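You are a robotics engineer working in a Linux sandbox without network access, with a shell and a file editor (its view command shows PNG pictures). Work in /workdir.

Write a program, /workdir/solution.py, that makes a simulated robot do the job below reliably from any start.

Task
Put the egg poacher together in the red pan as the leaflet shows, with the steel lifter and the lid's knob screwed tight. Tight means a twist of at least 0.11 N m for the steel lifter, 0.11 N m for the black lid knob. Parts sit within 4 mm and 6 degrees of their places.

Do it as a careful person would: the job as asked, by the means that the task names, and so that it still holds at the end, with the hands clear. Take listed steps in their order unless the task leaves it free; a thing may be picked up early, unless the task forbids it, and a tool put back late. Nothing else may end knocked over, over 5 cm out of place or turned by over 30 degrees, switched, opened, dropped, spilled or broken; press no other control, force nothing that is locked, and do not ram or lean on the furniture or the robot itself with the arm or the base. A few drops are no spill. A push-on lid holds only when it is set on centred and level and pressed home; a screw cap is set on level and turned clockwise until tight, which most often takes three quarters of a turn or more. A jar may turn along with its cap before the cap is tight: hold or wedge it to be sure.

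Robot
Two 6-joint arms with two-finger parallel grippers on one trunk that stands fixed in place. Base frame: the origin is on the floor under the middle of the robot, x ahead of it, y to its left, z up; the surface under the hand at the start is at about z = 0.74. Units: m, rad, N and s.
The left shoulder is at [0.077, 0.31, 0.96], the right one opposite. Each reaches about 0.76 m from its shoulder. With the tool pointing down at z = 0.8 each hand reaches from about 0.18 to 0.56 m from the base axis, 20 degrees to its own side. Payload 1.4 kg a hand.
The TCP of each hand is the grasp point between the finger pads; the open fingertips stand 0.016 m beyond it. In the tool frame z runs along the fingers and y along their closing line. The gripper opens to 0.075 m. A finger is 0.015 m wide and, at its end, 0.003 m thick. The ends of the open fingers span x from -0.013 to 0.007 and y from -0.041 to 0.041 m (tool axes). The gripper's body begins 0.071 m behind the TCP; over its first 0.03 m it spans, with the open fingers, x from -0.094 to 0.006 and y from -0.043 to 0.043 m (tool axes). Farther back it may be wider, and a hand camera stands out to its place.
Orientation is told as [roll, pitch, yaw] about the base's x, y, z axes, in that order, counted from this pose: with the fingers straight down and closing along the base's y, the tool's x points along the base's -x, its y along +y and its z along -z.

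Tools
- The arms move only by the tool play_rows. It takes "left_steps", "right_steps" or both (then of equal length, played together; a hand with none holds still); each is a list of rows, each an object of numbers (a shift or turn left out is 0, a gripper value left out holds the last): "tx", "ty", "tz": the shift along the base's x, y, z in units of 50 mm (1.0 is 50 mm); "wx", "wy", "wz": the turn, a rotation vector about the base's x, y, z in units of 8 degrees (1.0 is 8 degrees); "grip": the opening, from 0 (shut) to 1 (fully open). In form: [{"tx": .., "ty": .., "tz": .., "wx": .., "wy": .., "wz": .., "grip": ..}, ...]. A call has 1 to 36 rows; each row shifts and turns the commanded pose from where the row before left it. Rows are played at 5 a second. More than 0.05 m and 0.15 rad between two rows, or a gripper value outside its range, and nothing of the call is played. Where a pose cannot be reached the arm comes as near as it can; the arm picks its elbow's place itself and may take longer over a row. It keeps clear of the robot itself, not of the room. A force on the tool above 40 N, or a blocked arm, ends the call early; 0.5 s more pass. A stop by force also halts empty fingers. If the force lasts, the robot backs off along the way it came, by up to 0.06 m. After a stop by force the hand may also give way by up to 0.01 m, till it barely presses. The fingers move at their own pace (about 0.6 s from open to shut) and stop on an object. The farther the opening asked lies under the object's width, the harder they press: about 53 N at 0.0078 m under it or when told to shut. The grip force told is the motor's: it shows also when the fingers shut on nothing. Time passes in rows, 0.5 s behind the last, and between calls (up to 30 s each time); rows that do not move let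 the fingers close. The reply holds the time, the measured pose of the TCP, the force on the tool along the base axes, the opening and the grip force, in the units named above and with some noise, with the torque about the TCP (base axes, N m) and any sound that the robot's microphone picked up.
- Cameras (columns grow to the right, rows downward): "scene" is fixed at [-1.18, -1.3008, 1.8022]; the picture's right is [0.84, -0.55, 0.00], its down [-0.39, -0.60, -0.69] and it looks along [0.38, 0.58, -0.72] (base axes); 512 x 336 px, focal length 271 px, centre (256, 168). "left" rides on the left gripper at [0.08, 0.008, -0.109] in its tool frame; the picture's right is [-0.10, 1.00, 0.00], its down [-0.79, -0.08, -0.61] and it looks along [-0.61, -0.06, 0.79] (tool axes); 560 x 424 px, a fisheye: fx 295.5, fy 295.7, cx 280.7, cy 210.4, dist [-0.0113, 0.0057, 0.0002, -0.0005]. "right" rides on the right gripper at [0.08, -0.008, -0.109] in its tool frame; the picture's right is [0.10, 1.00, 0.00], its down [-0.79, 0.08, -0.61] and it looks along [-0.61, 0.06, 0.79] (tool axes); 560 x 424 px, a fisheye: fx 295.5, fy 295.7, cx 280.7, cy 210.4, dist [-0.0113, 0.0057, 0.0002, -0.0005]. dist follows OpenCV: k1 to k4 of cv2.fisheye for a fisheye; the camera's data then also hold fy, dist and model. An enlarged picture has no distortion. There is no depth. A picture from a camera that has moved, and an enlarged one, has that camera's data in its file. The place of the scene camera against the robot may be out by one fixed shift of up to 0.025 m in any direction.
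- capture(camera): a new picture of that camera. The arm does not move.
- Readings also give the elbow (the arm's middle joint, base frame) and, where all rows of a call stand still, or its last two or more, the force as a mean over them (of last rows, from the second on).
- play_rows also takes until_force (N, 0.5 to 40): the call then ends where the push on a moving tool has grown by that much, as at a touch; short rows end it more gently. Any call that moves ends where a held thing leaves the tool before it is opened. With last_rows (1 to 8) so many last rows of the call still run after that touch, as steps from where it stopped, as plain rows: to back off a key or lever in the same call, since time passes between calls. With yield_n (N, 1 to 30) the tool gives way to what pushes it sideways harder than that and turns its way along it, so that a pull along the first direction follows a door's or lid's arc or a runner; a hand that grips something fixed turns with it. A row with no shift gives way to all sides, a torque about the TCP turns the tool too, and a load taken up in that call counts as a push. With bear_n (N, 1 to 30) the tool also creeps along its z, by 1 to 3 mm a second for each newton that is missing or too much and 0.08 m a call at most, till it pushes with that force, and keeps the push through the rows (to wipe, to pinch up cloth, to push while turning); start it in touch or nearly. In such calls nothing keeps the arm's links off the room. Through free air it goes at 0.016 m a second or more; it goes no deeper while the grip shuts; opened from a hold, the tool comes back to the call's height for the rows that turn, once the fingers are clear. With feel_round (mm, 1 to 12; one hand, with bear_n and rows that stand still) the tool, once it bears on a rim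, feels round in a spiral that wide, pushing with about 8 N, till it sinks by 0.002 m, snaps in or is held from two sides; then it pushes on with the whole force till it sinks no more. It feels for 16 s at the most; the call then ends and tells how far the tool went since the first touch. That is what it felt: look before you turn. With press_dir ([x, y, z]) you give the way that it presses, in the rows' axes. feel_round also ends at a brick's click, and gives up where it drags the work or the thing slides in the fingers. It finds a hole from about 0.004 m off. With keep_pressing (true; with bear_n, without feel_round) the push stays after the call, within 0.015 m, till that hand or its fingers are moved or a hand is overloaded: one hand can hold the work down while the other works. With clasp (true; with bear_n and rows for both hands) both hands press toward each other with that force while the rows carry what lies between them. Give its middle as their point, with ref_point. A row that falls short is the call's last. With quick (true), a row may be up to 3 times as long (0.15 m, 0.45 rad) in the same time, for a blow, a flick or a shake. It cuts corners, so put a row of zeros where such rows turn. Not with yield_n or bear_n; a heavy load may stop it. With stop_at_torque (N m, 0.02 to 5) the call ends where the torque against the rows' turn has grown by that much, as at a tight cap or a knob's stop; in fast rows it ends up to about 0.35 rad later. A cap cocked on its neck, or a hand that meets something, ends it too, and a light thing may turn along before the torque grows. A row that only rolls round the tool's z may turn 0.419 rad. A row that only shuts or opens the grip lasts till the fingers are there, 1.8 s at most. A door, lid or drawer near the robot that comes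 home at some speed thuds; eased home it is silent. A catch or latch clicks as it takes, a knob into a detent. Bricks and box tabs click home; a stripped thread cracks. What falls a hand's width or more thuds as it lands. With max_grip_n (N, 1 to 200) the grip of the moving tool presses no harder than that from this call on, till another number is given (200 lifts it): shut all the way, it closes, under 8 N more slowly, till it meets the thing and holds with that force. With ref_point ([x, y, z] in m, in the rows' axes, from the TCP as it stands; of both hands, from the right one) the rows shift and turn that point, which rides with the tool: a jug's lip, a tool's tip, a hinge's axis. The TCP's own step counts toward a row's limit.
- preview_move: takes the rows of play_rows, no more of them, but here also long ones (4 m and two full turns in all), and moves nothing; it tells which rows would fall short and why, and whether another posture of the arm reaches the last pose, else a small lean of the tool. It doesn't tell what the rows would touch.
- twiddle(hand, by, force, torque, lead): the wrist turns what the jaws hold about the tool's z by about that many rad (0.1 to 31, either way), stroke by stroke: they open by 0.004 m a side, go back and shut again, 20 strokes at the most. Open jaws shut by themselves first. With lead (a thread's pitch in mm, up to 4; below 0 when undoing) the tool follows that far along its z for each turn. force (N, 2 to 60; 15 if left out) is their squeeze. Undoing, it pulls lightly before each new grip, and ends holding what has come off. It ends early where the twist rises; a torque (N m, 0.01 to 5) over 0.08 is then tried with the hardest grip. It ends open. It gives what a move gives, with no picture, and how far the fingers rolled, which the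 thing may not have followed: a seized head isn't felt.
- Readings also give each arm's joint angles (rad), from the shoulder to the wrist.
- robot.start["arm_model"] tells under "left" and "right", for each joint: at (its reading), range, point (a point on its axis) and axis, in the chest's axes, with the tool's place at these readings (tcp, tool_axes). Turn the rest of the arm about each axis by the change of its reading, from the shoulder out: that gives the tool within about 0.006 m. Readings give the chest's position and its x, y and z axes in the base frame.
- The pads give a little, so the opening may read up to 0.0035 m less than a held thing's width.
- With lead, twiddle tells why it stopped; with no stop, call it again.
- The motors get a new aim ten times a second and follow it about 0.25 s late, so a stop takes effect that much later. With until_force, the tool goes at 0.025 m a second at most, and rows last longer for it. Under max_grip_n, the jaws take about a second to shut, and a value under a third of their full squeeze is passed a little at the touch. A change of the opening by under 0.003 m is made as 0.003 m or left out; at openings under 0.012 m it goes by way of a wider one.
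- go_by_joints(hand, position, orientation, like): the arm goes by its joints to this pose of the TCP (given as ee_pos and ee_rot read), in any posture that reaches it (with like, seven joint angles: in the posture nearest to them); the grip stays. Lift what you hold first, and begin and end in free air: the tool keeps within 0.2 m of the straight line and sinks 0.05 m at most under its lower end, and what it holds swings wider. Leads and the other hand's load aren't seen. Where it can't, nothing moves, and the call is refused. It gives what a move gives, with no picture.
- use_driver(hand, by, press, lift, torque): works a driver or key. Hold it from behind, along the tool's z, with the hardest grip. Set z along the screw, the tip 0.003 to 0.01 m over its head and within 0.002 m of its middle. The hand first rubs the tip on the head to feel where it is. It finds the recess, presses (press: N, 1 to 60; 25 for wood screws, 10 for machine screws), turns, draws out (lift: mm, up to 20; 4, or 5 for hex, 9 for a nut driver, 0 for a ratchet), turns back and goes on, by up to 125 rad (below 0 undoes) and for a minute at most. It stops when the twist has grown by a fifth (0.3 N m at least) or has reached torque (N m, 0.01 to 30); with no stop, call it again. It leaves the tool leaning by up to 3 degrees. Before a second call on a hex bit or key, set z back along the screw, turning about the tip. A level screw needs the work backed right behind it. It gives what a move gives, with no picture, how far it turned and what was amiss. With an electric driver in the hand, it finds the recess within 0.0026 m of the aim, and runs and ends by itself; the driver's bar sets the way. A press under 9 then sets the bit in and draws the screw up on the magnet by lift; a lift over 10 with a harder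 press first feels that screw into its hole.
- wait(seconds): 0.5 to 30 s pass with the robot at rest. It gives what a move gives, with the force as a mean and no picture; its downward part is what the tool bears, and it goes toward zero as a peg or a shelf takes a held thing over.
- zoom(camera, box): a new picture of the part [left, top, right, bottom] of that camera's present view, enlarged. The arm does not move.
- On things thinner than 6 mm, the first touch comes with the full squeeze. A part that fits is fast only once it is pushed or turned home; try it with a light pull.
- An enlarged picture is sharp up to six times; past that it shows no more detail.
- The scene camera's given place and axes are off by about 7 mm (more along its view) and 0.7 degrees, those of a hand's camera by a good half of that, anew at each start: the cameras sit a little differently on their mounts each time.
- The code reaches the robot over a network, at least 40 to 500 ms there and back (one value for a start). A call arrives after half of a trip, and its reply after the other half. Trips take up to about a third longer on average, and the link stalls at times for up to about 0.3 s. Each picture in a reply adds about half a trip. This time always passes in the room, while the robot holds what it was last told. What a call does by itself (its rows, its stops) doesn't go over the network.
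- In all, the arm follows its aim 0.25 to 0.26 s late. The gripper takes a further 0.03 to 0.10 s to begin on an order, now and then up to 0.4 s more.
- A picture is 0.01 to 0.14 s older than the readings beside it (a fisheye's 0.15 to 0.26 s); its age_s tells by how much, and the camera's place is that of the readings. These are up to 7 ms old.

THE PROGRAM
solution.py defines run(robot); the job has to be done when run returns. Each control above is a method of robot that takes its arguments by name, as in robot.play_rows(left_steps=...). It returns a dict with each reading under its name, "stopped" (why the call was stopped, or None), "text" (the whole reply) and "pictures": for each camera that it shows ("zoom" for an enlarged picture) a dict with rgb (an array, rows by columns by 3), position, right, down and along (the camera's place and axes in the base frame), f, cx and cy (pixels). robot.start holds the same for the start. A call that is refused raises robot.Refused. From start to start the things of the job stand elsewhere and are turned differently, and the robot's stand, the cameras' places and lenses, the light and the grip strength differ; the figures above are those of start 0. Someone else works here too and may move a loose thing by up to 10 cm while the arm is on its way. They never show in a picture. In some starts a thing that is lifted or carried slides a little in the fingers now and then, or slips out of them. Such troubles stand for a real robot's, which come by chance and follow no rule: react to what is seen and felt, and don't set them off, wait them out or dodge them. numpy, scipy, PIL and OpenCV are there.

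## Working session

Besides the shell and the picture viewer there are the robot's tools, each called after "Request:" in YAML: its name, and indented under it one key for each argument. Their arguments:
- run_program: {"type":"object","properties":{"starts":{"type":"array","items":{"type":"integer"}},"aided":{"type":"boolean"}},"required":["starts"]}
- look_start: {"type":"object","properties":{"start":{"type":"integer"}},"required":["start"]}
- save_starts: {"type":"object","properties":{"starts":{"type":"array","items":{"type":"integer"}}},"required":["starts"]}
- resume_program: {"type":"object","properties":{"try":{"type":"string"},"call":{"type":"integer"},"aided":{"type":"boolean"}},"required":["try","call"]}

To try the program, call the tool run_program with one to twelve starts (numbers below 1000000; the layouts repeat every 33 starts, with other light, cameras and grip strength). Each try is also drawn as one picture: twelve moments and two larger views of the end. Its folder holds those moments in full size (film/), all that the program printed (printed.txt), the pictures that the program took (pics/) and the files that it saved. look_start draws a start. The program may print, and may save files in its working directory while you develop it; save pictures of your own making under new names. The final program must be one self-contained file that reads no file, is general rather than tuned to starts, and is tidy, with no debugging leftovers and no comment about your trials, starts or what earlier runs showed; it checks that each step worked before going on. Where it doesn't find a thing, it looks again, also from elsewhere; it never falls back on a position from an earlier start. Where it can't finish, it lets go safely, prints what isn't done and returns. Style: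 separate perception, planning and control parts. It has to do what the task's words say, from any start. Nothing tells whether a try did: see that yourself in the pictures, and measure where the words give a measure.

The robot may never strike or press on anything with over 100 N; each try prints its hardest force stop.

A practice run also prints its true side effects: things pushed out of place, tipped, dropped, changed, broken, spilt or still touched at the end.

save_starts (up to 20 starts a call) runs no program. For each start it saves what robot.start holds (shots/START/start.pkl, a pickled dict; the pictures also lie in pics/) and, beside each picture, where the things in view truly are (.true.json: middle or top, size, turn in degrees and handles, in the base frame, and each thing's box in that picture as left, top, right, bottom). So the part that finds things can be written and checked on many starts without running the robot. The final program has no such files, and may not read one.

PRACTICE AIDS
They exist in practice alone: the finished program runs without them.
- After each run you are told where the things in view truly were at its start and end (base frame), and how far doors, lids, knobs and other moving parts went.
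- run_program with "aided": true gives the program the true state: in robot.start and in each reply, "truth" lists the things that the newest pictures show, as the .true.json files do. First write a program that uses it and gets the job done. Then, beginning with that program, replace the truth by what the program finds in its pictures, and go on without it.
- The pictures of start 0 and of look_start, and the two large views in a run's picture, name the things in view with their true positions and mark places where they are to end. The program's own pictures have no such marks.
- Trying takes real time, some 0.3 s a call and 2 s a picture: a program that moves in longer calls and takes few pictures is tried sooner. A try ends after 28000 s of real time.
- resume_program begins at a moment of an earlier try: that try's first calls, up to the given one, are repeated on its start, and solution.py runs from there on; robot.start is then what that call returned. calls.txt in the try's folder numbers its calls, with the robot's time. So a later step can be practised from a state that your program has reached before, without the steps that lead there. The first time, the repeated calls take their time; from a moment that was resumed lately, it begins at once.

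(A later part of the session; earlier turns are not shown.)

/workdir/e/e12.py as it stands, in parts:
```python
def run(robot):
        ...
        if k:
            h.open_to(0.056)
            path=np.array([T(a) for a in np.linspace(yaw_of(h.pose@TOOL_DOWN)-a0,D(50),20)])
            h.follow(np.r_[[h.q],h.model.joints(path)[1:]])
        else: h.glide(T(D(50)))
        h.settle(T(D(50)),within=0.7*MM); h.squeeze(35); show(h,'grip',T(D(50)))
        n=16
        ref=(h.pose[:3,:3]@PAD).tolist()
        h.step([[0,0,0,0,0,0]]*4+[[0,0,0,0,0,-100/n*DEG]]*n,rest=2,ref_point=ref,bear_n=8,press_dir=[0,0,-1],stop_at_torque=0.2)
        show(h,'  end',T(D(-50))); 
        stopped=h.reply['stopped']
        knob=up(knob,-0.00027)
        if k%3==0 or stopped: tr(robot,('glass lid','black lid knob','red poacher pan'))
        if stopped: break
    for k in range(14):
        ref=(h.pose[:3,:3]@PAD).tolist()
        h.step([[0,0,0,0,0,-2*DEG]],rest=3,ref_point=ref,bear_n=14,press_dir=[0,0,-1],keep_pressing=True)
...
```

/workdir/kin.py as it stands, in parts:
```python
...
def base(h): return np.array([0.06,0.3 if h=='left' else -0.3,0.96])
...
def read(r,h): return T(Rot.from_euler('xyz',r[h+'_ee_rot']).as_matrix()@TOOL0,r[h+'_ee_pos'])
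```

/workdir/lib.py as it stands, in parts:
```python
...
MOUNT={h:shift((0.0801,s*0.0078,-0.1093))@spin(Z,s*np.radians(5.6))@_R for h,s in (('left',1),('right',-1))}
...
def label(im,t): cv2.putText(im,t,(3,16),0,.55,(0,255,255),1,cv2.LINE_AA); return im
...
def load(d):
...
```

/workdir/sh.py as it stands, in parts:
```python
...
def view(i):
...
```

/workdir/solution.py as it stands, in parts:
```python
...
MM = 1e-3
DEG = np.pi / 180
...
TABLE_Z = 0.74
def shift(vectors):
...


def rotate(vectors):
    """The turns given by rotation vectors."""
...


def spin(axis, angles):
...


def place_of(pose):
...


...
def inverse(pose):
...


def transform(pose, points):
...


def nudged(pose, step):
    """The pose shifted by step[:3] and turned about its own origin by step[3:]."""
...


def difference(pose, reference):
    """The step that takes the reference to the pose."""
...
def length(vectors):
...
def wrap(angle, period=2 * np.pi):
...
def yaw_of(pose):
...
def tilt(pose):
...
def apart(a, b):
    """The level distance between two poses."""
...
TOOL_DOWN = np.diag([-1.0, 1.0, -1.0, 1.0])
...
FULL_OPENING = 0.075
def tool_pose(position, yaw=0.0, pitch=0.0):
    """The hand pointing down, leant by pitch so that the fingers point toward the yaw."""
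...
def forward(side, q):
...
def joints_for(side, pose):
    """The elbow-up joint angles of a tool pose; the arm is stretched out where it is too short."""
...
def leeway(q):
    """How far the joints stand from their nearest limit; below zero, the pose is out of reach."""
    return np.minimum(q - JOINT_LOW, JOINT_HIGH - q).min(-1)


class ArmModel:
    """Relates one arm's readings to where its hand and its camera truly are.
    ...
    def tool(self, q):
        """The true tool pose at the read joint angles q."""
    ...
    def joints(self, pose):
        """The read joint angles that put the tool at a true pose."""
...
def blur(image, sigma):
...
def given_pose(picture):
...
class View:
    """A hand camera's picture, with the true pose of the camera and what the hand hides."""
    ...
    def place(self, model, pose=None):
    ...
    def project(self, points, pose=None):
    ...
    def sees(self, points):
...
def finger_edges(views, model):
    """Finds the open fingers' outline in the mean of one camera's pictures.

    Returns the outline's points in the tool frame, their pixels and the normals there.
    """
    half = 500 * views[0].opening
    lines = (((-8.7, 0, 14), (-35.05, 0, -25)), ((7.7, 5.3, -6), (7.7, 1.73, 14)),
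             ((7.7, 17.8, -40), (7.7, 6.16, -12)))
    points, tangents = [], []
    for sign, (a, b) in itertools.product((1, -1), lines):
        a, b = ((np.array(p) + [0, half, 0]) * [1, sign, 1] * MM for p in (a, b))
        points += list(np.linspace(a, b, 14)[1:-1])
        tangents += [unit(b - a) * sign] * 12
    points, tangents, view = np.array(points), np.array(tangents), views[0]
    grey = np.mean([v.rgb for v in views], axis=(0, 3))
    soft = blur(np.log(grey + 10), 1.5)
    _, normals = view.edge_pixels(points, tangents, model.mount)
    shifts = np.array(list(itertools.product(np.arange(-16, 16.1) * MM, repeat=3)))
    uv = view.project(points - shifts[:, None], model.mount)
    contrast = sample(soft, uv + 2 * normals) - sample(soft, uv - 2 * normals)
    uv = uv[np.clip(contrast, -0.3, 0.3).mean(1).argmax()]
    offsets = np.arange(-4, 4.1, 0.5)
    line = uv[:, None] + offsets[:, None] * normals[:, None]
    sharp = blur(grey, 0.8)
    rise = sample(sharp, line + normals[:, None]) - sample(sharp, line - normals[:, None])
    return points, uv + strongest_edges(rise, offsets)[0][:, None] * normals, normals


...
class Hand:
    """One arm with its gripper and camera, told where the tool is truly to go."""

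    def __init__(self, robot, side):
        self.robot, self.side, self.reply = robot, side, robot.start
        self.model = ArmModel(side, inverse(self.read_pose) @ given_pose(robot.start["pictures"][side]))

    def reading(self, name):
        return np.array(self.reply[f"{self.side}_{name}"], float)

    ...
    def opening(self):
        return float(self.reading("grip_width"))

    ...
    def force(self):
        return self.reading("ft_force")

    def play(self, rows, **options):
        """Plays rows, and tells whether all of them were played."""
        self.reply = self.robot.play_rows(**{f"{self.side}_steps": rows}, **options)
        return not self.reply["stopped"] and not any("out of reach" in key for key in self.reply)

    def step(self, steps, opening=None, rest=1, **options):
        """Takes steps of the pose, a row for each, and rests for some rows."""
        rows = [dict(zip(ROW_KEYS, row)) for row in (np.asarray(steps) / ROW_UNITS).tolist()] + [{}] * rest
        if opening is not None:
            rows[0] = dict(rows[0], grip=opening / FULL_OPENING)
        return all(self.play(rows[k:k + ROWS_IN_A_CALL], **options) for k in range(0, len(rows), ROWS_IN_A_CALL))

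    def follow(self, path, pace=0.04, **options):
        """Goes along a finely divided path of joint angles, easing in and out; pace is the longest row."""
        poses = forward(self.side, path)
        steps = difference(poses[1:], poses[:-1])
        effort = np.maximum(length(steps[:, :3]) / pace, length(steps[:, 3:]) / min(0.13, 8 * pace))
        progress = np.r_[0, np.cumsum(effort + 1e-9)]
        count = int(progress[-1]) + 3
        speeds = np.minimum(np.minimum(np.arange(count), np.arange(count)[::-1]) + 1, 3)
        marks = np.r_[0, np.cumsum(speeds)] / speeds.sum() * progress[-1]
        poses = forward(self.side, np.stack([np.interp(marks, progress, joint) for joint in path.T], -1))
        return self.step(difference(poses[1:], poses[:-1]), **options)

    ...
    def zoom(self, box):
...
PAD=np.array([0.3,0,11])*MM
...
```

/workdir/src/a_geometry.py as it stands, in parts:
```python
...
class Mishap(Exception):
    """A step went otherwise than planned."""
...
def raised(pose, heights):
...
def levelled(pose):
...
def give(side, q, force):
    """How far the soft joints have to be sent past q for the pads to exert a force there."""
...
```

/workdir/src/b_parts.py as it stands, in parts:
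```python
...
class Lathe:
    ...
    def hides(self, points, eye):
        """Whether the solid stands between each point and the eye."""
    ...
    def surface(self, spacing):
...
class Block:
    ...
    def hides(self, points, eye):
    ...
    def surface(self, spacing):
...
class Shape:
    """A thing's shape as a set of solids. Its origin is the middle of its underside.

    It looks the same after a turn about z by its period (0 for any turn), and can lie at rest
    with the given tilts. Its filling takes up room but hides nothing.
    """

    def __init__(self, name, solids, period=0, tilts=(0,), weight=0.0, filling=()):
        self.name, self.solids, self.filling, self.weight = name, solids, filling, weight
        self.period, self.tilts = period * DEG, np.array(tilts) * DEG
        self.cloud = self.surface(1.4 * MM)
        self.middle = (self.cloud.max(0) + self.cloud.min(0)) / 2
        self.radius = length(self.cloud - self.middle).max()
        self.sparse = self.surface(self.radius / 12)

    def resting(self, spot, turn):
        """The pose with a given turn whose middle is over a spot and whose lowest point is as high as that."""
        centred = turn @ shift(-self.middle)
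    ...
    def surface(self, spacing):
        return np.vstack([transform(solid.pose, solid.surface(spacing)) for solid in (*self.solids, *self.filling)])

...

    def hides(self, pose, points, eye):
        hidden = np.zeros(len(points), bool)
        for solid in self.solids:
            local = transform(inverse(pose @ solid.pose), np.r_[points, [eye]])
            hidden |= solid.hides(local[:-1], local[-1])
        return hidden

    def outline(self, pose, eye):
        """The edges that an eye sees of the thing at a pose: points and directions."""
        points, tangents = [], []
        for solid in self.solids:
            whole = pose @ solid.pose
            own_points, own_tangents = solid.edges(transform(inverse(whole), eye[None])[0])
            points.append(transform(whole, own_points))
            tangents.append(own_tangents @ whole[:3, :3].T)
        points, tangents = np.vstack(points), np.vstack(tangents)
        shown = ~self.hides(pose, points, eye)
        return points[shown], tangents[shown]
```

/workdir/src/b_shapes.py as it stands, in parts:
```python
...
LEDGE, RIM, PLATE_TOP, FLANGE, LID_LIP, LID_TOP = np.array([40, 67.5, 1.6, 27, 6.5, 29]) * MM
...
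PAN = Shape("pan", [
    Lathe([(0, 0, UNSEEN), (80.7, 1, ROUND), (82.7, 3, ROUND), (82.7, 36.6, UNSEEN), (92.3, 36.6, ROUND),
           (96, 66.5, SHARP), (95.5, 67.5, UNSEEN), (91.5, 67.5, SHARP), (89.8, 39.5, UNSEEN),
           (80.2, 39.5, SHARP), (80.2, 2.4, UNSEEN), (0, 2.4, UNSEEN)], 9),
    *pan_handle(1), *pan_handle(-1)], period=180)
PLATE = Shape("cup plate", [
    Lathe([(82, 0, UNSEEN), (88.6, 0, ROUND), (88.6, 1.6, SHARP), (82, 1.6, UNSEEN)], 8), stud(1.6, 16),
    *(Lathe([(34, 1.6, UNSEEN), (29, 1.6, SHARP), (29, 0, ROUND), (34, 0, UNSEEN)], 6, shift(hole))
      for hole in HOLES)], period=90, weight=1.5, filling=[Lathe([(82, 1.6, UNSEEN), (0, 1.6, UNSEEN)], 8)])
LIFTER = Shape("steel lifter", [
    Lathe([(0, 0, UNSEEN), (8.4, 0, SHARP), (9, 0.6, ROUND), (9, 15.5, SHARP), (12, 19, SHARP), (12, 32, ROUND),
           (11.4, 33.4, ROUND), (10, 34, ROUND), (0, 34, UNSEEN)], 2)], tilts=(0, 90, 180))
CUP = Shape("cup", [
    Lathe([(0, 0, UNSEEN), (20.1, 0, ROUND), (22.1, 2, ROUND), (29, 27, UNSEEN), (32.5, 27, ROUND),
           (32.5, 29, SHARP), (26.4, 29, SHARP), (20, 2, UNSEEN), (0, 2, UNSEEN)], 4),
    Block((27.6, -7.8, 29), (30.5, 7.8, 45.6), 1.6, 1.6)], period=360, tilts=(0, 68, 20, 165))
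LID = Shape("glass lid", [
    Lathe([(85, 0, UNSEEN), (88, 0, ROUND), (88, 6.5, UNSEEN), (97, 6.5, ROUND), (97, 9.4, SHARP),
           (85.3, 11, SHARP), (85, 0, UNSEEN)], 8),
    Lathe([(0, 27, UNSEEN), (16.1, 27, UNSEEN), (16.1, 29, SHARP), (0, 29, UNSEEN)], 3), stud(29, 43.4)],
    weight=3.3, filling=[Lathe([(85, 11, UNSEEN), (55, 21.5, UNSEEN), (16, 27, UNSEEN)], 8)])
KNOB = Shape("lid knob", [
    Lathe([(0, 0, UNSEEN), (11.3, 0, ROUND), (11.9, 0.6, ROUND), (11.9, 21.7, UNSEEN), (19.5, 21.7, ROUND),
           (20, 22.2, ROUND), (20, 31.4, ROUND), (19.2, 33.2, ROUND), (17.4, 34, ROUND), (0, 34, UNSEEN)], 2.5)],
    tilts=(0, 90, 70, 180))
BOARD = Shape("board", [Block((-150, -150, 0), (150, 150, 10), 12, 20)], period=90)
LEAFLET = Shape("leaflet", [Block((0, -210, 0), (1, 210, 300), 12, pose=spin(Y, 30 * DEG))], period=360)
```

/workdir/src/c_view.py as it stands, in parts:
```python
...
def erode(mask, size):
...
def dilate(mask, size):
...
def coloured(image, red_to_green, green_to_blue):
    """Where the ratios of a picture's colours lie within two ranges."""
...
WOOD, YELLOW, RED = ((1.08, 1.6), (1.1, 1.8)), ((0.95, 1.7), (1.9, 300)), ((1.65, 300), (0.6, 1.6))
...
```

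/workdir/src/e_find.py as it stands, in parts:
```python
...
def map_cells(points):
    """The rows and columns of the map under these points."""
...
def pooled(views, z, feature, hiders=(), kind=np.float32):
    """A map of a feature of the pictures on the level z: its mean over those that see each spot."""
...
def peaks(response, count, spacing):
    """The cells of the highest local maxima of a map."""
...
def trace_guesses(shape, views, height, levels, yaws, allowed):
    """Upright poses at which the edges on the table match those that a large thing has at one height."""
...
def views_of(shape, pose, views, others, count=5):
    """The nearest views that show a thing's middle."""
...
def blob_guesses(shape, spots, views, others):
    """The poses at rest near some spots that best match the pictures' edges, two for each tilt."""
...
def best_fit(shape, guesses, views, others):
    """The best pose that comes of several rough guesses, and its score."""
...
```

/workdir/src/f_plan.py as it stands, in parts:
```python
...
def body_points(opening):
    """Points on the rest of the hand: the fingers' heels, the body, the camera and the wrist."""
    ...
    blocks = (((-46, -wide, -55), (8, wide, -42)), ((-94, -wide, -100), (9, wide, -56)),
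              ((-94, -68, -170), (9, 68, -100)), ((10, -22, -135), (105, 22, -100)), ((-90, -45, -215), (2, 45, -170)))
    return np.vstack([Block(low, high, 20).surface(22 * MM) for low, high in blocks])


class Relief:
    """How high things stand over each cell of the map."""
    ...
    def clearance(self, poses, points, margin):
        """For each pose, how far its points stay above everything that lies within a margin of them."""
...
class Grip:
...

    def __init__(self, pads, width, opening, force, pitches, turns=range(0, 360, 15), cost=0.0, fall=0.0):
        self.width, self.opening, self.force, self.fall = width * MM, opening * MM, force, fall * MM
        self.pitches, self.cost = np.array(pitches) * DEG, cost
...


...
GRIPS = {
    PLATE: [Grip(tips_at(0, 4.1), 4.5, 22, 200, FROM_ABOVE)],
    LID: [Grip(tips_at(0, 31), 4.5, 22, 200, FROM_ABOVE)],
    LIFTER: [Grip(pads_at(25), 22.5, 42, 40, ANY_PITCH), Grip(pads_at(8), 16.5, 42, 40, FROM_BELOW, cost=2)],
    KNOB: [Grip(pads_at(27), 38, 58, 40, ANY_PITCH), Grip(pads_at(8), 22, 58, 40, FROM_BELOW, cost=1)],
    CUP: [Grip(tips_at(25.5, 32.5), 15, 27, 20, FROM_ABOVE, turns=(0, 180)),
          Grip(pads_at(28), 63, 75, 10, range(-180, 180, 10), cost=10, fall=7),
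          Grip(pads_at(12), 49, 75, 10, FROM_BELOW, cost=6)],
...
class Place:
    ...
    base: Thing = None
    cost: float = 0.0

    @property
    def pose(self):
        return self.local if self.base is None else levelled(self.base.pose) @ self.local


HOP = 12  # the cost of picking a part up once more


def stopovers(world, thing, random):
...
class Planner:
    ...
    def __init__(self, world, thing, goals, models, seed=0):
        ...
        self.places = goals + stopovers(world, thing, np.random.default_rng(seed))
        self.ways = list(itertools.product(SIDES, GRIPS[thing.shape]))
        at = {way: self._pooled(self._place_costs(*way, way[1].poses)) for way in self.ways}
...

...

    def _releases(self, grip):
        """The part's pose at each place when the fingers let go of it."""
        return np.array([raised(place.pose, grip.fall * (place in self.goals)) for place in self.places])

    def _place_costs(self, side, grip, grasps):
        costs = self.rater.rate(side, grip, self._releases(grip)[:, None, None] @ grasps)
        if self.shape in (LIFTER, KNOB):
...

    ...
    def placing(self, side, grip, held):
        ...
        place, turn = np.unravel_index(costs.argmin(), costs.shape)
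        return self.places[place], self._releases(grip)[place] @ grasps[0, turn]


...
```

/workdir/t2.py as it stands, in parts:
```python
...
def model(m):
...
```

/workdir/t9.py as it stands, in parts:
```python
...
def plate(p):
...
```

View /workdir/runs/018_start0/film.png

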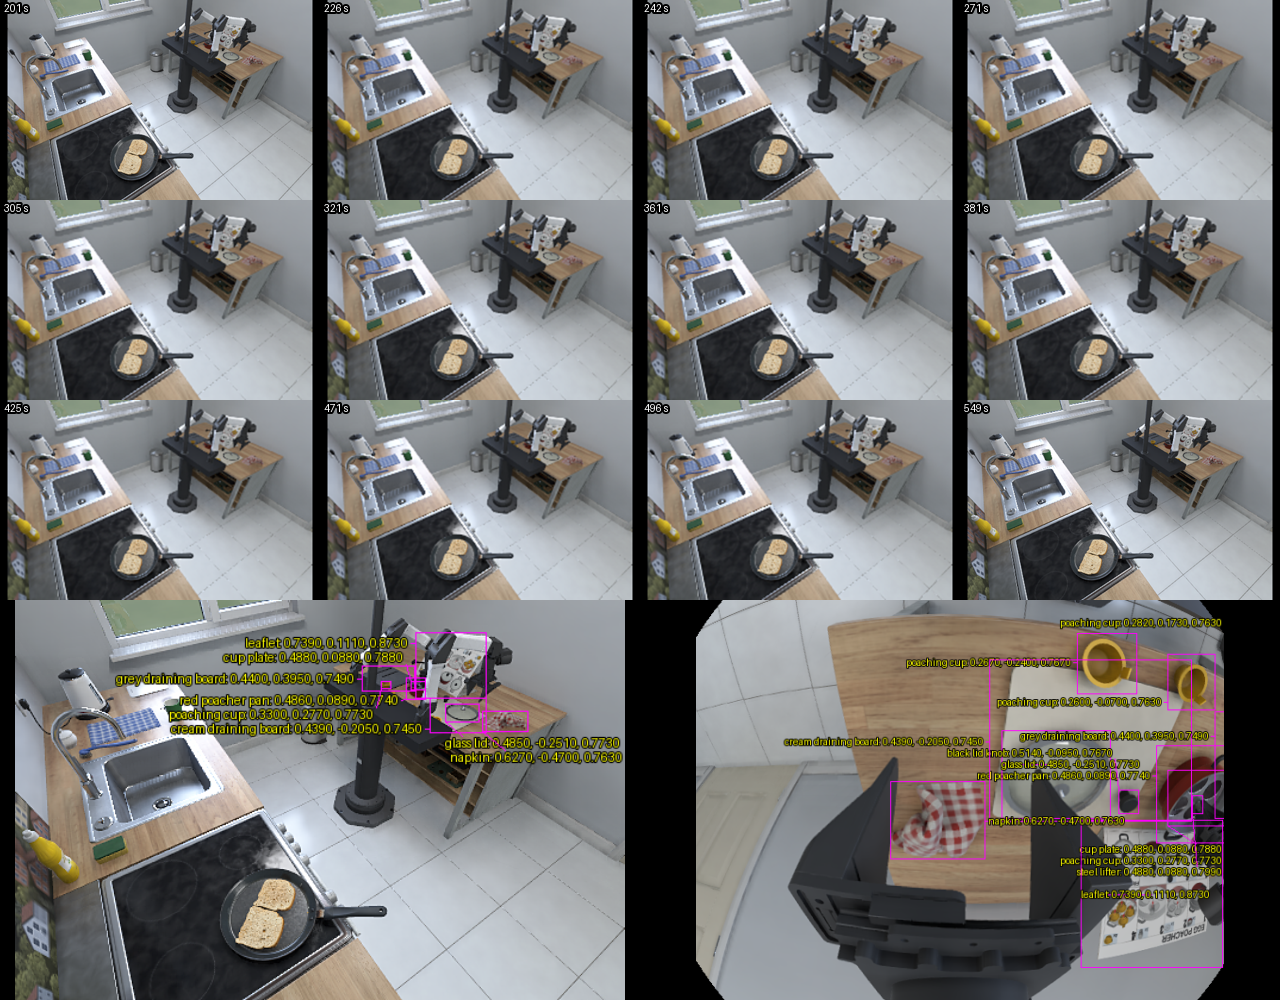

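```bash
cd /workdir; python3 - <<'E'
def sub(f,a,b):
    s=open(f).read(); assert s.count(a)==1,(f,a,s.count(a)); open(f,'w').write(s.replace(a,b))
g='src/b_parts.py'
sub(g,'''    with the given tilts. Its filling takes up room but hides nothing.
    """

    def __init__(self, name, solids, period=0, tilts=(0,), weight=0.0, filling=()):
        self.name, self.solids, self.filling, self.weight = name, solids, filling, weight
''','''    with the given tilts. Its sheets have no edges of their own, and its glass hides nothing.
    """

    def __init__(self, name, solids, period=0, tilts=(0,), weight=0.0, sheets=(), glass=()):
        self.name, self.solids, self.sheets, self.glass, self.weight = name, solids, sheets, glass, weight
''')
sub(g,"        return np.vstack([transform(solid.pose, solid.surface(spacing)) for solid in (*self.solids, *self.filling)])",
"        solids = (*self.solids, *self.sheets, *self.glass)\n        return np.vstack([transform(solid.pose, solid.surface(spacing)) for solid in solids])")
sub(g,'''    def hides(self, pose, points, eye):
        hidden = np.zeros(len(points), bool)
        for solid in self.solids:''','''    def hides(self, pose, points, eye, own=False):
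        hidden = np.zeros(len(points), bool)
        for solid in self.solids if own else (*self.solids, *self.sheets):''')
sub(g,"shown = ~self.hides(pose, points, eye)","shown = ~self.hides(pose, points, eye, own=True)")
g='src/b_shapes.py'
sub(g,"weight=1.5, filling=","weight=1.5, sheets=")
sub(g,"weight=3.3, filling=","weight=3.3, glass=")
g='src/f_plan.py'
sub(g,"cost=0.0, fall=0.0):\n        self.width, self.opening, self.force, self.fall = width * MM, opening * MM, force, fall * MM","cost=0.0):\n        self.width, self.opening, self.force = width * MM, opening * MM, force")
sub(g,"cost=10, fall=7","cost=8")
sub(g,"    cost: float = 0.0\n","    cost: float = 0.0\n    fall: float = 0.0  # how far above it the part is let go\n")
sub(g,"        return self.local if self.base is None else levelled(self.base.pose) @ self.local\n","""        return self.local if self.base is None else levelled(self.base.pose) @ self.local

    @property
    def release(self):
        return raised(self.pose, self.fall)
""")
sub(g,'''    def _releases(self, grip):
        """The part's pose at each place when the fingers let go of it."""
        return np.array([raised(place.pose, grip.fall * (place in self.goals)) for place in self.places])

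''','')
sub(g,"self._releases(grip)[:, None, None] @ grasps","self.releases[:, None, None] @ grasps")
sub(g,"self._releases(grip)[place] @","self.releases[place] @")
sub(g,"        self.ways = list(","        self.releases = np.array([place.release for place in self.places])\n        self.ways = list(")
sub(g,"((10, -22, -135), (105, 22, -100))","((10, -20, -135), (90, 20, -102)), ((90, -20, -135), (102, 20, -116))")
E
cat > src/e_world.py <<'E'


# ---- What is known of the table ------------------------------------------------------

SEEN_WELL = 0.45  # the least score of a fit that counts as seeing the thing
ROUGHLY, CLOSELY = (np.repeat([mm * MM, degrees * DEG], 3) for mm, degrees in ((5, 6), (2, 3)))


@dataclass(eq=False)
class Thing:
    shape: Shape
    pose: np.ndarray = None  # None while it isn't found

    @property
    def centre(self):
        return self.shape.centre(self.pose)


def shadow(points, margin=0.0):
    """The cells of the map under a convex body."""
    mask = np.zeros(MAP.shape[:2], np.uint8)
    cv2.fillConvexPoly(mask, cv2.convexHull(np.int32(np.stack(map_cells(points)[::-1], -1))), 1)
    return dilate(mask > 0, 1 + 2 * int(margin / MAP_STEP))


def cloud_of(thing):
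    return transform(thing.pose, thing.shape.cloud)


def spun_like(shape, pose, reference):
    """Among the poses at which a thing looks the same, the one nearest to a reference."""
    turn = yaw_of(inverse(pose) @ reference)
    return pose @ spin(Z, turn - wrap(turn, shape.period) if shape.period else turn)


class World:
    """The things of the job and the ground that they lie on."""

    def __init__(self):
        self.pan, self.leaflet, self.plate, self.lid, self.knob, self.lifter = (
            Thing(shape) for shape in (PAN, LEAFLET, PLATE, LID, KNOB, LIFTER))
        self.boards, self.cups = [Thing(BOARD) for _ in range(2)], [Thing(CUP) for _ in range(4)]
        self.things = [self.pan, self.leaflet, *self.boards, self.plate, self.lid, *self.cups, self.knob, self.lifter]
        self.assembly = {self.pan: np.eye(4)}  # what is put together so far, with its pose in the pan's frame
        self.table = self.cloth = self.rack = np.zeros(MAP.shape[:2], bool)

    def known(self, *but):
        return [t for t in self.things if t.pose is not None and t.shape is not BOARD and t not in but]

    def loose(self, *but):
        """The things that may be moved, each by itself."""
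        return [t for t in self.things if t.shape not in (BOARD, LEAFLET) and t not in but
                and (t is self.pan or t not in self.assembly)]

    def mount(self, thing, pose):
        self.assembly[thing], thing.pose = inverse(self.pan.pose) @ pose, pose

    def move(self, thing, pose):
        """Notes a thing's pose; what is put together moves as one."""
        thing.pose = pose
        if thing in self.assembly:
            pan = levelled(pose) @ inverse(self.assembly[thing])
            for member, local in self.assembly.items():
                member.pose = pan @ local

    def ground(self):
        """The height of the table and the boards, over the map."""
        ground = np.full(MAP.shape[:2], TABLE_Z, np.float32)
        for board in self.boards:
            if board.pose is not None:
                ground[shadow(cloud_of(board))] = TABLE_Z + 10 * MM
        return ground

    def heights(self, *but):
        """The height of everything but some things, over the map."""
        heights = self.ground() + 9 * MM * self.rack + 45 * MM * self.cloth
        for thing in self.known(*but):
            points = cloud_of(thing)
            np.maximum.at(heights, map_cells(points), points[:, 2])
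        return heights

    def fit(self, thing, views, spread, pose=None):
        """The thing's pose near where it is expected, and the score of that."""
        limit = np.minimum(spread, np.repeat([1, 2 * spread[0] / thing.shape.radius], 3))
        reaches = np.geomspace(2.4 * spread[0], 1.5 * MM, 3)
        return fit(thing.shape, thing.pose if pose is None else pose, views, limit, self.known(thing), reaches)

    def map_all(self, views):
        """Finds the table's top by its wood, cloth by its red checks, and all things."""
        wood = erode(pooled(views, TABLE_Z, lambda image, _: coloured(image, *WOOD)) > 0.45, 7)
        labels, _ = ndimage.label(wood)
        sizes = np.bincount(labels.ravel())[labels]
        self.table = shadow(MAP[wood & (sizes > 0.3 * sizes[wood].max(initial=0))])
        for thing in self.things[:2]:
            self.search(thing, views)
        red = pooled(views, TABLE_Z + 0.015, lambda image, _: coloured(image, *RED), self.known()) > 0.2
        for thing in self.things[2:6]:
            self.search(thing, views)
        self.cloth = dilate(red, 29) & self.table
        for thing in self.things[:6]:
            if thing.pose is not None:
                self.cloth &= ~shadow(cloud_of(thing), 0.04 * (thing in self.things[:2]))
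        for thing in self.things[6:]:
            self.search(thing, views)
        if self.plate.pose is not None:
            self.rack = shadow(cloud_of(self.plate))

    def guesses(self, thing, views):
        """Rough poses at which a thing may lie."""
        shape, allowed = thing.shape, dilate(self.table, 15) & ~self.cloth
        for other in self.things:
            if other.pose is not None and (other.shape is not BOARD or shape is BOARD):
                allowed &= ~shadow(cloud_of(other), 0.1 * (shape is BOARD))
        grounds = TABLE_Z + np.array([0, 10, 20]) * MM
        if shape is PAN:
            return trace_guesses(shape, views, RIM, grounds[:1], [0], allowed)
        if shape is LEAFLET:
            return trace_guesses(shape, views, 0, grounds[:1], np.arange(-30, 30, 1.5) * DEG, erode(self.table, 61))
        if shape is BOARD:
            return trace_guesses(shape, views, 10 * MM, grounds[:1], np.arange(-45, 45, 2) * DEG, allowed)
        if shape is PLATE:
            return trace_guesses(shape, views, PLATE_TOP, grounds, np.arange(0, 90, 10) * DEG, allowed)
        if shape is LID:
            return trace_guesses(shape, views, 10 * MM, grounds[:2], [0], allowed)
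        feature, count = (lambda image, _: coloured(image, *YELLOW), 2) if shape is CUP else (busyness, 8)
        response = blur(pooled(views, TABLE_Z + shape.middle[2] + 2 * MM, feature, self.known()), 4) * allowed
        return blob_guesses(shape, MAP[tuple(peaks(response, count, 0.04).T)] + TABLE_Z * Z, views, self.known())

    def search(self, thing, views, former=None):
        """Looks for a thing that isn't known, all over the table and where it was."""
        guesses = self.guesses(thing, views) + ([] if former is None else [former])
        pose, score = best_fit(thing.shape, guesses, views, self.known())
        if score > 0.3:
            self.move(thing, spun_like(thing.shape, pose, former) if thing is self.pan and former is not None else pose)
        return score

    def update(self, views, *but):
        """Checks that the loose things are where they were, and looks for those that aren't."""
        lost = {thing: None for thing in self.loose(*but) if thing.pose is None}
        for thing in [t for t in self.loose(*but) if t not in lost]:
            showing = views_of(thing.shape, thing.pose, views, self.known(thing))
            pose, score = self.fit(thing, showing, ROUGHLY)
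            if score > 0.6:
                self.move(thing, pose)
            elif len(showing) > 1:
                lost[thing] = thing.pose
        for thing in list(lost) + list(self.assembly) * (self.pan in lost):
            thing.pose = None
        for thing in [t for t in self.things if t in lost]:
            self.search(thing, views, lost[thing])

    def doubted(self, view, *but):
        """The loose things near the hand that a view ought to show, but doesn't."""
        doubted = []
        for thing in self.loose(*but):
            if thing.pose is not None and apart(thing.pose, view.tool) < 0.13 + thing.shape.radius:
                points, _ = thing.shape.outline(thing.pose, view.eye)
                hidden = [other.shape.hides(other.pose, points, view.eye) for other in self.known(thing)]
                if (view.sees(points) & ~np.any(hidden, 0)).mean() > 0.6 and self.fit(thing, [view], ROUGHLY)[1] < 0.4:
                    doubted.append(thing)
        return doubted
E
cat > src/g_control.py <<'E'


# ======================================================================================
# Control
# ======================================================================================

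ROW_KEYS = ("tx", "ty", "tz", "wx", "wy", "wz")
ROW_UNITS = np.repeat([0.05, 8 * DEG], 3)
ROWS_IN_A_CALL = 36


class Hand:
    """One arm with its gripper and camera, told where the tool is truly to go."""

    def __init__(self, robot, side):
        self.robot, self.side, self.reply = robot, side, robot.start
        picture = robot.start["pictures"][side]
        self.model = ArmModel(side, inverse(self.read_pose) @ given_pose(picture))
        self.lens = View(picture, self.model, self.opening)
        self.push = 0.0  # the upward force that the arm is set to exert

    def reading(self, name):
        return np.array(self.reply[f"{self.side}_{name}"], float)

    @property
    def read_pose(self):
        turn = Rotation.from_euler("xyz", self.reading("ee_rot")).as_rotvec()
        return shift(self.reading("ee_pos")) @ rotate(turn) @ TOOL_DOWN

    @property
    def q(self):
        return joints_for(self.side, self.read_pose)

    @property
    def pose(self):
        return self.model.tool(self.q)

    @property
    def opening(self):
        return float(self.reading("grip_width"))

    @property
    def force(self):
        """The force on the tool beyond the one that it is set to bear."""
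        return self.reading("ft_force") + self.push * Z

    def play(self, rows, **options):
        """Plays rows; False if the torque asked for ended them. Any other early end is a mishap."""
        try:
            self.reply = self.robot.play_rows(**{f"{self.side}_steps": rows}, **options)
        except self.robot.Refused as refusal:
            raise Mishap(f"a move was refused: {refusal}")
        stopped = self.reply["stopped"]
        if stopped:
            self.push = 0.0
        if stopped and not ("stop_at_torque" in options and "torque grew" in stopped):
            raise Mishap(stopped)
        if any("out of reach" in key for key in self.reply):
            raise Mishap(f"the {self.side} arm fell short")
        return not stopped

    def step(self, steps, opening=None, rest=1, **options):
        """Takes steps of the pose, a row for each, and rests for some rows."""
        rows = [dict(zip(ROW_KEYS, row)) for row in (np.asarray(steps) / ROW_UNITS).tolist()] + [{}] * rest
        if opening is not None:
            rows[0] = dict(rows[0], grip=opening / FULL_OPENING)
        return all(self.play(rows[k:k + ROWS_IN_A_CALL], **options) for k in range(0, len(rows), ROWS_IN_A_CALL))

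    def _aims(self, q, push):
        return forward(self.side, q + give(self.side, q, push * Z))

    def follow(self, path, pace=0.04, **options):
        """Goes along a finely divided path of joint angles, easing in and out; pace is the longest row."""
        aims = self._aims(path, self.push)
        steps = difference(aims[1:], aims[:-1])
        effort = np.maximum(length(steps[:, :3]) / pace, length(steps[:, 3:]) / min(0.13, 8 * pace))
        progress = np.r_[0, np.cumsum(effort + 1e-9)]
        count = int(progress[-1]) + 3
        speeds = np.minimum(np.minimum(np.arange(count), np.arange(count)[::-1]) + 1, 3)
        marks = np.r_[0, np.cumsum(speeds)] / speeds.sum() * progress[-1]
        aims = self._aims(np.stack([np.interp(marks, progress, joint) for joint in path.T], -1), self.push)
        return self.step(difference(aims[1:], aims[:-1]), **options)

    def glide(self, pose, pace=0.008, **options):
        """Goes to a pose in a straight line, or as near as the arm easily reaches."""
        line = nudged(self.pose, np.linspace(0, difference(pose, self.pose), 20))
        self.follow(np.r_[[self.q], self.model.joints(line[1:], 0.55)], pace, **options)

    def settle(self, pose, within=0.5 * MM):
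        """Makes up for friction and sag till the tool rests at the pose, or bears on something."""
        for _ in range(8):
            miss = difference(pose, self.pose)
            level, height, turn = length(miss[:2]) > within, abs(miss[2]) > 2 * within, length(miss[3:]) > 0.6 * DEG
            if not (level or height or turn) or length(self.force) > 4.5:
                break
            self.step([np.clip(miss * np.repeat([level, height, turn], [2, 1, 3]), -0.02, 0.02)])

    def bear(self, push):
        """Sets the soft arm to exert an upward force, with none sideways: to carry a weight or, below zero, to press."""
        change = difference(self._aims(self.q, push), self._aims(self.q, self.push))
        count = int(abs(push - self.push) / 3) + 1
        if push != self.push:
            self.push = push
            self.step([change / count] * count)

    def open_to(self, opening):
        self.play([{"grip": min(1.0, opening / FULL_OPENING)}])

    def squeeze(self, force):
        self.play([{"grip": 0.0}, {}, {}], max_grip_n=force)

    def capture(self):
        return View(self.robot.capture(camera=self.side)["pictures"][self.side], self.model, self.opening)

    def zoom_on(self, centre, radius):
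        """An enlarged picture of a ball."""
        camera = self.pose @ self.model.mount
        size = np.array(self.lens.rgb.shape[1::-1])
        half = np.clip(self.lens.f * radius / length(centre - place_of(camera)), 47, size[1] // 2)
        middle = np.clip(self.lens.project(centre, camera), half, size - half)
        reply = self.robot.zoom(camera=self.side, box=[int(edge) for edge in np.r_[middle - half, middle + half]])
        return View(reply["pictures"]["zoom"], self.model, self.opening)
E
cat > dev.py <<'E'


# ---- dev
import pickle,builtins,time,base64,zlib,traceback
np.set_printoptions(precision=2,suppress=True,linewidth=170)
_f=open("log.txt","w")
def print(*a): builtins.print(*a,file=_f,flush=True)
LOG=[]
def save(): pickle.dump(LOG,open('log.pkl','wb'))
D=np.radians
U6=np.repeat([MM,DEG],3)
def truth(reply):
    t=reply.get('truth',[]); t=t['things'] if isinstance(t,dict) else t
    o={}
    for x in t: o.setdefault(x['name'],[]).append(x)
    return o
def show(h,tag='',pose=None):
    print(tag,'t',h.reply['time'],place_of(h.pose).round(4).tolist(),'' if pose is None else difference(h.pose,pose)/U6,'F',h.reading('ft_force'),'M',h.reading('moment'),h.opening,h.reading('grip_force'),h.reply['stopped'])
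def unpack(s): return pickle.loads(zlib.decompress(base64.b64decode(s)))
E
cat > pack.py <<'E'
import pickle,zlib,base64,sys,glob
d=glob.glob('runs/'+sys.argv[1])[0]
L=pickle.load(open(d+'/log.pkl','rb')); cal=[e for e in L if e['tag']=='cal'][0]
print('STATE=unpack(%r)'%base64.b64encode(zlib.compress(pickle.dumps(cal['models']))).decode())
E
cat > e/e14.py <<'E'
def run(robot):
    h=Hand(robot,'left'); h.model=ArmModel('left',*STATE['left'])
    def travel(T,**k): h.follow(np.linspace(h.q,h.model.joints(T),30),**k)
    def touch(n=14):
        try: h.step([[0,0,-0.005,0,0,0]]*n,until_force=3)
        except Mishap as m: pass
        h.step([],rest=2)
    g=GRIPS[LIFTER][0]
    flat=Relief(np.full(MAP.shape[:2],0.74))
    for P,az,p in (((.45,.64,.80),40,0),((.45,.64,.80),40,55),((.45,.64,.81),40,65),((.29,.56,.80),45,-45),((.28,.53,.82),45,-55)):
        T=tool_pose(P,D(az),D(p)); print(h.model.joints(T))
        travel(raised(T,0.08),opening=0.042); h.glide(T); h.settle(T); touch()
        show(h,'touch %d'%p); print('  pad',place_of(h.pose@shift(PAD))*1000,'lean',180-tilt(h.pose)/DEG,'model gaps',flat.clearance(h.pose[None],g.fingers,0)*1000,flat.clearance(h.pose[None],g.body,0)*1000)
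        h.glide(raised(T,0.08))
    for P,az,p in (((.45,.64,.77),40,15),((.52,.66,.77),0,35),((.3,.62,.77),100,10)):
        T=tool_pose(P,D(az),D(p)); travel(raised(T,0.06),opening=0.02); h.glide(T); h.settle(T); touch(8)
        T=h.pose; show(h,'touch',T)
        for f in (-4,-10,0):
            h.bear(f); h.step([],rest=2); show(h,'  bear %d'%f,T)
        q0=h.q; h.glide(raised(T,0.06))
E
cat > mk.sh <<'E'
#!/bin/bash
# mk.sh script.py [runglob [checkpoint]] : dev solution
{ cat /workdir/src/*.py /workdir/dev.py; [ -n "$2" ] && python3 /workdir/pack.py $2 $3; cat $1; } > /workdir/solution.py; python3 -m py_compile /workdir/solution.py
E
./mk.sh e/e14.py 022_start0
```

```text
(no output)
```

Request:
run_program:
  starts: [0]
  aided: true

```text
start 0: the program crashed; ended at 2 s after 1 calls; force stops 0; side effects: none; picture: runs/023_start0/film.png
truly, at the start (base frame, m): red poacher pan middle [0.484, 0.09, 0.774], turned -90.0 degrees; cup plate middle [0.485, 0.445, 0.767], turned -88.0 degrees; poaching cup middle [0.33, 0.277, 0.773], turned 139.0 degrees; poaching cup middle [0.282, 0.173, 0.763], turned 163.0 degrees; poaching cup middle [0.267, -0.24, 0.767], turned 77.0 degrees; poaching cup middle [0.26, -0.07, 0.763], turned 46.0 degrees; glass lid middle [0.485, -0.251, 0.773], turned -90.0 degrees; steel lifter middle [0.433, 0.306, 0.762], turned 102.0 degrees; black lid knob middle [0.514, -0.095, 0.767], turned 46.0 degrees; cream draining board middle [0.439, -0.205, 0.745], turned -90.0 degrees; grey draining board middle [0.44, 0.395, 0.749], turned -88.0 degrees
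truly, at the end (base frame, m): red poacher pan middle [0.484, 0.09, 0.774], turned -90.0 degrees; cup plate middle [0.485, 0.445, 0.767], turned -88.0 degrees; poaching cup middle [0.33, 0.277, 0.773], turned 139.0 degrees; poaching cup middle [0.282, 0.173, 0.763], turned 163.0 degrees; poaching cup middle [0.267, -0.24, 0.767], turned 77.0 degrees; poaching cup middle [0.26, -0.07, 0.763], turned 46.0 degrees; glass lid middle [0.485, -0.251, 0.773], turned -90.0 degrees; steel lifter middle [0.433, 0.306, 0.762], turned 102.0 degrees; black lid knob middle [0.514, -0.095, 0.767], turned 46.0 degrees; grey draining board middle [0.44, 0.395, 0.749], turned -88.0 degrees; cream draining board middle [0.439, -0.205, 0.745], turned -90.0 degrees
Traceback (most recent call last):
  File "solution.py", line 1467, in run
    travel(raised(T,0.08),opening=0.042); h.glide(T); h.settle(T); touch()
    ~~~~~~^^^^^^^^^^^^^^^^^^^^^^^^^^^^^^
  File "solution.py", line 1458, in travel
    def travel(T,**k): h.follow(np.linspace(h.q,h.model.joints(T),30),**k)
                       ~~~~~~~~^^^^^^^^^^^^^^^^^^^^^^^^^^^^^^^^^^^^^^^^^^^
  File "solution.py", line 1395, in follow
    return self.step(difference(aims[1:], aims[:-1]), **options)
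           ~~~~~~~~~^^^^^^^^^^^^^^^^^^^^^^^^^^^^^^^^^^^^^^^^^^^^
  File "solution.py", line 1380, in step
    return all(self.play(rows[k:k + ROWS_IN_A_CALL], **options) for k in range(0, len(rows), ROWS_IN_A_CALL))
  File "solution.py", line 1380, in <genexpr>
    return all(self.play(rows[k:k + ROWS_IN_A_CALL], **options) for k in range(0, len(rows), ROWS_IN_A_CALL))
               ~~~~~~~~~^^^^^^^^^^^^^^^^^^^^^^^^^^^^^^^^^^^^^^^
  File "solution.py", line 1372, in play
    raise Mishap(f"the {self.side} arm fell short")
<run_path>.Mishap: the left arm fell short
```

```bash
cd /workdir; cat $(ls -d runs/* | tail -1)/log.txt | cut -c1-220
```

```text
[ 0.74  1.4   0.24  1.51  0.   -0.  ]
```

```bash
cd /workdir; sed -i 's/((.45,.64,.80),40,0)/((.34,.62,.80),48,0)/; s/(((.45,.64,.77),40,15),((.52,.66,.77),0,35),((.3,.62,.77),100,10))/(((.40,.63,.77),40,15),((.50,.64,.77),10,35),((.3,.62,.77),100,10))/; s/((.29,.56,.80),45,-45),((.28,.53,.82),45,-55)/((.245,.50,.80),47,-45),((.24,.48,.82),45,-55)/' e/e14.py; ./mk.sh e/e14.py 022_start0; python3 - <<'E'
from lib import *
m=ArmModel('left',MOUNT['left'])
for P,az,p in (((.34,.62,.80),48,0),((.45,.64,.80),40,55),((.45,.64,.81),40,65),((.245,.50,.80),47,-45),((.24,.48,.82),45,-55),((.40,.63,.77),40,15),((.50,.64,.77),10,35),((.3,.62,.77),100,10)):
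    T=tool_pose(P,az*DEG,p*DEG); print(m.joints(T),m.joints(raised(T,.08)),m.joints(raised(T,-.04)))
E
```

```text
[ 0.85  0.9   1.19  1.04 -0.01  0.01] [ 0.85  0.84  0.98  1.31 -0.01  0.01] [ 0.85  0.96  1.25  0.93 -0.01  0.01]
[ 0.72  0.62  2.06 -0.52  0.02  0.02] [ 0.72  0.42  1.98 -0.24  0.01  0.02] [ 0.72  0.75  2.06 -0.64  0.02  0.02]
[ 0.72  0.64  2.2  -0.85  0.02  0.02] [ 0.72  0.39  2.15 -0.55  0.02  0.02] [ 0.73  0.78  2.18 -0.97  0.02  0.02]
[ 0.82  1.14  1.17  1.62 -0.01 -0.  ] [ 0.82  0.99  1.13  1.82 -0.01 -0.  ] [ 0.83  1.24  1.14  1.55 -0.01 -0.  ]
[ 0.79  1.21  1.12  1.79 -0.01 -0.01] [ 0.79  1.04  1.11  1.96 -0.   -0.01] [ 0.79  1.31  1.08  1.72 -0.01 -0.01]
[0.77 0.87 1.37 0.63 0.01 0.07] [0.77 0.77 1.22 0.88 0.01 0.07] [0.77 0.95 1.4  0.53 0.01 0.07]
[0.72 0.94 1.32 0.33 0.29 0.46] [0.72 0.83 1.2  0.57 0.29 0.46] [0.72 1.03 1.33 0.23 0.3  0.47]
[ 0.95  0.69  1.7   0.63 -0.13 -0.79] [ 0.95  0.55  1.57  0.89 -0.13 -0.79] [ 0.95  0.78  1.72  0.51 -0.13 -0.79]
```

```bash
cd /workdir; sed -i 's/((.245,.50,.80),47,-45),((.24,.48,.82),45,-55)/((.32,.60,.81),-45,-45),((.32,.60,.83),-45,-55)/' e/e14.py; ./mk.sh e/e14.py 022_start0; python3 - <<'E'
from lib import *
m=ArmModel('left',MOUNT['left'])
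for P,az,p in (((.32,.60,.81),-45,-45),((.32,.60,.83),-45,-55),((.32,.60,.81),135,-45),((.27,.56,.81),135,-45),((.27,.56,.83),135,-55)):
    T=tool_pose(P,az*DEG,p*DEG); print(m.joints(T),m.joints(raised(T,.08)),m.joints(raised(T,-.04)))
E
```

```text
[ 0.47  0.93  1.49  1.03 -0.74  1.14] [ 0.47  0.77  1.42  1.25 -0.74  1.14] [ 0.47  1.02  1.49  0.93 -0.74  1.14]
[ 0.44  1.    1.39  1.2  -0.89  1.01] [ 0.44  0.85  1.33  1.42 -0.88  1.01] [ 0.44  1.1   1.38  1.12 -0.89  1.01]
[ 1.22  1.02  1.3   1.22  0.68 -0.99] [ 1.22  0.88  1.22  1.43  0.68 -0.99] [ 1.23  1.11  1.29  1.14  0.68 -0.99]
[ 1.31  0.86  1.63  1.11  0.65 -0.89] [ 1.31  0.69  1.57  1.34  0.65 -0.89] [ 1.31  0.96  1.62  1.02  0.65 -0.89]
[ 1.34  0.95  1.51  1.32  0.76 -0.75] [ 1.34  0.78  1.47  1.53  0.76 -0.76] [ 1.34  1.06  1.5   1.23  0.76 -0.75]
```

```bash
cd /workdir; sed -i 's/((.32,.60,.81),-45,-45),((.32,.60,.83),-45,-55)/((.33,.58,.80),130,-45),((.32,.58,.81),125,-55)/; s/travel(raised(T,0.08),opening/travel(raised(T,0.04),opening/; s/h.glide(raised(T,0.08))/h.glide(raised(T,0.05))/' e/e14.py; ./mk.sh e/e14.py 022_start0; python3 - <<'E'
from lib import *
m=ArmModel('left',MOUNT['left'])
for P,az,p in (((.33,.58,.80),130,-45),((.32,.58,.81),125,-55)):
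    T=tool_pose(P,az*DEG,p*DEG); print(m.joints(T),m.joints(raised(T,.05)),m.joints(raised(T,-.04)))
E
```

```text
[ 1.17  1.04  1.3   1.22  0.67 -0.95] [ 1.17  0.94  1.28  1.34  0.67 -0.95] [ 1.17  1.14  1.29  1.14  0.67 -0.95]
[ 1.2   1.23  1.03  1.55  0.74 -0.71] [ 1.2   1.13  1.03  1.65  0.74 -0.72] [ 1.21  1.34  0.99  1.49  0.74 -0.71]
```

Request:
run_program:
  starts: [0]
  aided: true

```text
start 0: the program crashed; ended at 16 s after 11 calls; force stops 0; side effects: none; picture: runs/024_start0/film.png
truly, at the start (base frame, m): red poacher pan middle [0.484, 0.09, 0.774], turned -90.0 degrees; cup plate middle [0.485, 0.445, 0.767], turned -88.0 degrees; poaching cup middle [0.33, 0.277, 0.773], turned 139.0 degrees; poaching cup middle [0.282, 0.173, 0.763], turned 163.0 degrees; poaching cup middle [0.267, -0.24, 0.767], turned 77.0 degrees; poaching cup middle [0.26, -0.07, 0.763], turned 46.0 degrees; glass lid middle [0.485, -0.251, 0.773], turned -90.0 degrees; steel lifter middle [0.433, 0.306, 0.762], turned 102.0 degrees; black lid knob middle [0.514, -0.095, 0.767], turned 46.0 degrees; cream draining board middle [0.439, -0.205, 0.745], turned -90.0 degrees; grey draining board middle [0.44, 0.395, 0.749], turned -88.0 degrees
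truly, at the end (base frame, m): red poacher pan middle [0.484, 0.09, 0.774], turned -90.0 degrees; cup plate middle [0.485, 0.445, 0.767], turned -88.0 degrees; poaching cup middle [0.33, 0.277, 0.773], turned 139.0 degrees; poaching cup middle [0.282, 0.173, 0.763], turned 163.0 degrees; poaching cup middle [0.267, -0.24, 0.767], turned 77.0 degrees; poaching cup middle [0.26, -0.07, 0.763], turned 46.0 degrees; glass lid middle [0.485, -0.251, 0.773], turned -90.0 degrees; steel lifter middle [0.433, 0.306, 0.762], turned 102.0 degrees; black lid knob middle [0.514, -0.095, 0.767], turned 46.0 degrees; grey draining board middle [0.44, 0.395, 0.749], turned -88.0 degrees; cream draining board middle [0.439, -0.205, 0.745], turned -90.0 degrees
Traceback (most recent call last):
  File "solution.py", line 1467, in run
    travel(raised(T,0.04),opening=0.042); h.glide(T); h.settle(T); touch()
                                                                   ~~~~~^^
  File "solution.py", line 1462, in touch
    h.step([],rest=2)
    ~~~~~~^^^^^^^^^^^
  File "solution.py", line 1377, in step
    rows = [dict(zip(ROW_KEYS, row)) for row in (np.asarray(steps) / ROW_UNITS).tolist()] + [{}] * rest
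                                                 ~~~~~~~~~~~~~~~~~~^~~~~~~~~~~
ValueError: operands could not be broadcast together with shapes (0,) (6,)
```

```bash
cd /workdir; cat $(ls -d runs/* | tail -1)/log.txt | cut -c1-200
```

```text
[ 0.87  0.9   1.19  1.05  0.   -0.01]
```

```bash
cd /workdir; sed -i 's/(np.asarray(steps) \/ ROW_UNITS)/(np.reshape(steps, (-1, 6)) \/ ROW_UNITS)/' src/g_control.py; sed -i 's/((.32,.58,.81),125,-55)/((.30,.56,.80),132,-54)/' e/e14.py; ./mk.sh e/e14.py 022_start0
```

```text
(no output)
```

Request:
run_program:
  starts: [0]
  aided: true

```text
start 0: the program ran to its end; ended at 144 s after 84 calls; force stops 0; side effects: none; picture: runs/025_start0/film.png
truly, at the start (base frame, m): red poacher pan middle [0.484, 0.09, 0.774], turned -90.0 degrees; cup plate middle [0.485, 0.445, 0.767], turned -88.0 degrees; poaching cup middle [0.33, 0.277, 0.773], turned 139.0 degrees; poaching cup middle [0.282, 0.173, 0.763], turned 163.0 degrees; poaching cup middle [0.267, -0.24, 0.767], turned 77.0 degrees; poaching cup middle [0.26, -0.07, 0.763], turned 46.0 degrees; glass lid middle [0.485, -0.251, 0.773], turned -90.0 degrees; steel lifter middle [0.433, 0.306, 0.762], turned 102.0 degrees; black lid knob middle [0.514, -0.095, 0.767], turned 46.0 degrees; cream draining board middle [0.439, -0.205, 0.745], turned -90.0 degrees; grey draining board middle [0.44, 0.395, 0.749], turned -88.0 degrees
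truly, at the end (base frame, m): red poacher pan middle [0.484, 0.09, 0.774], turned -90.0 degrees; cup plate middle [0.485, 0.445, 0.767], turned -88.0 degrees; poaching cup middle [0.33, 0.277, 0.773], turned 139.0 degrees; poaching cup middle [0.282, 0.173, 0.763], turned 163.0 degrees; poaching cup middle [0.267, -0.24, 0.767], turned 77.0 degrees; poaching cup middle [0.26, -0.07, 0.763], turned 46.0 degrees; glass lid middle [0.485, -0.251, 0.773], turned -90.0 degrees; steel lifter middle [0.433, 0.306, 0.762], turned 120.0 degrees; black lid knob middle [0.514, -0.095, 0.767], turned 46.0 degrees; grey draining board middle [0.44, 0.395, 0.749], turned -87.0 degrees; cream draining board middle [0.439, -0.205, 0.745], turned -90.0 degrees
```

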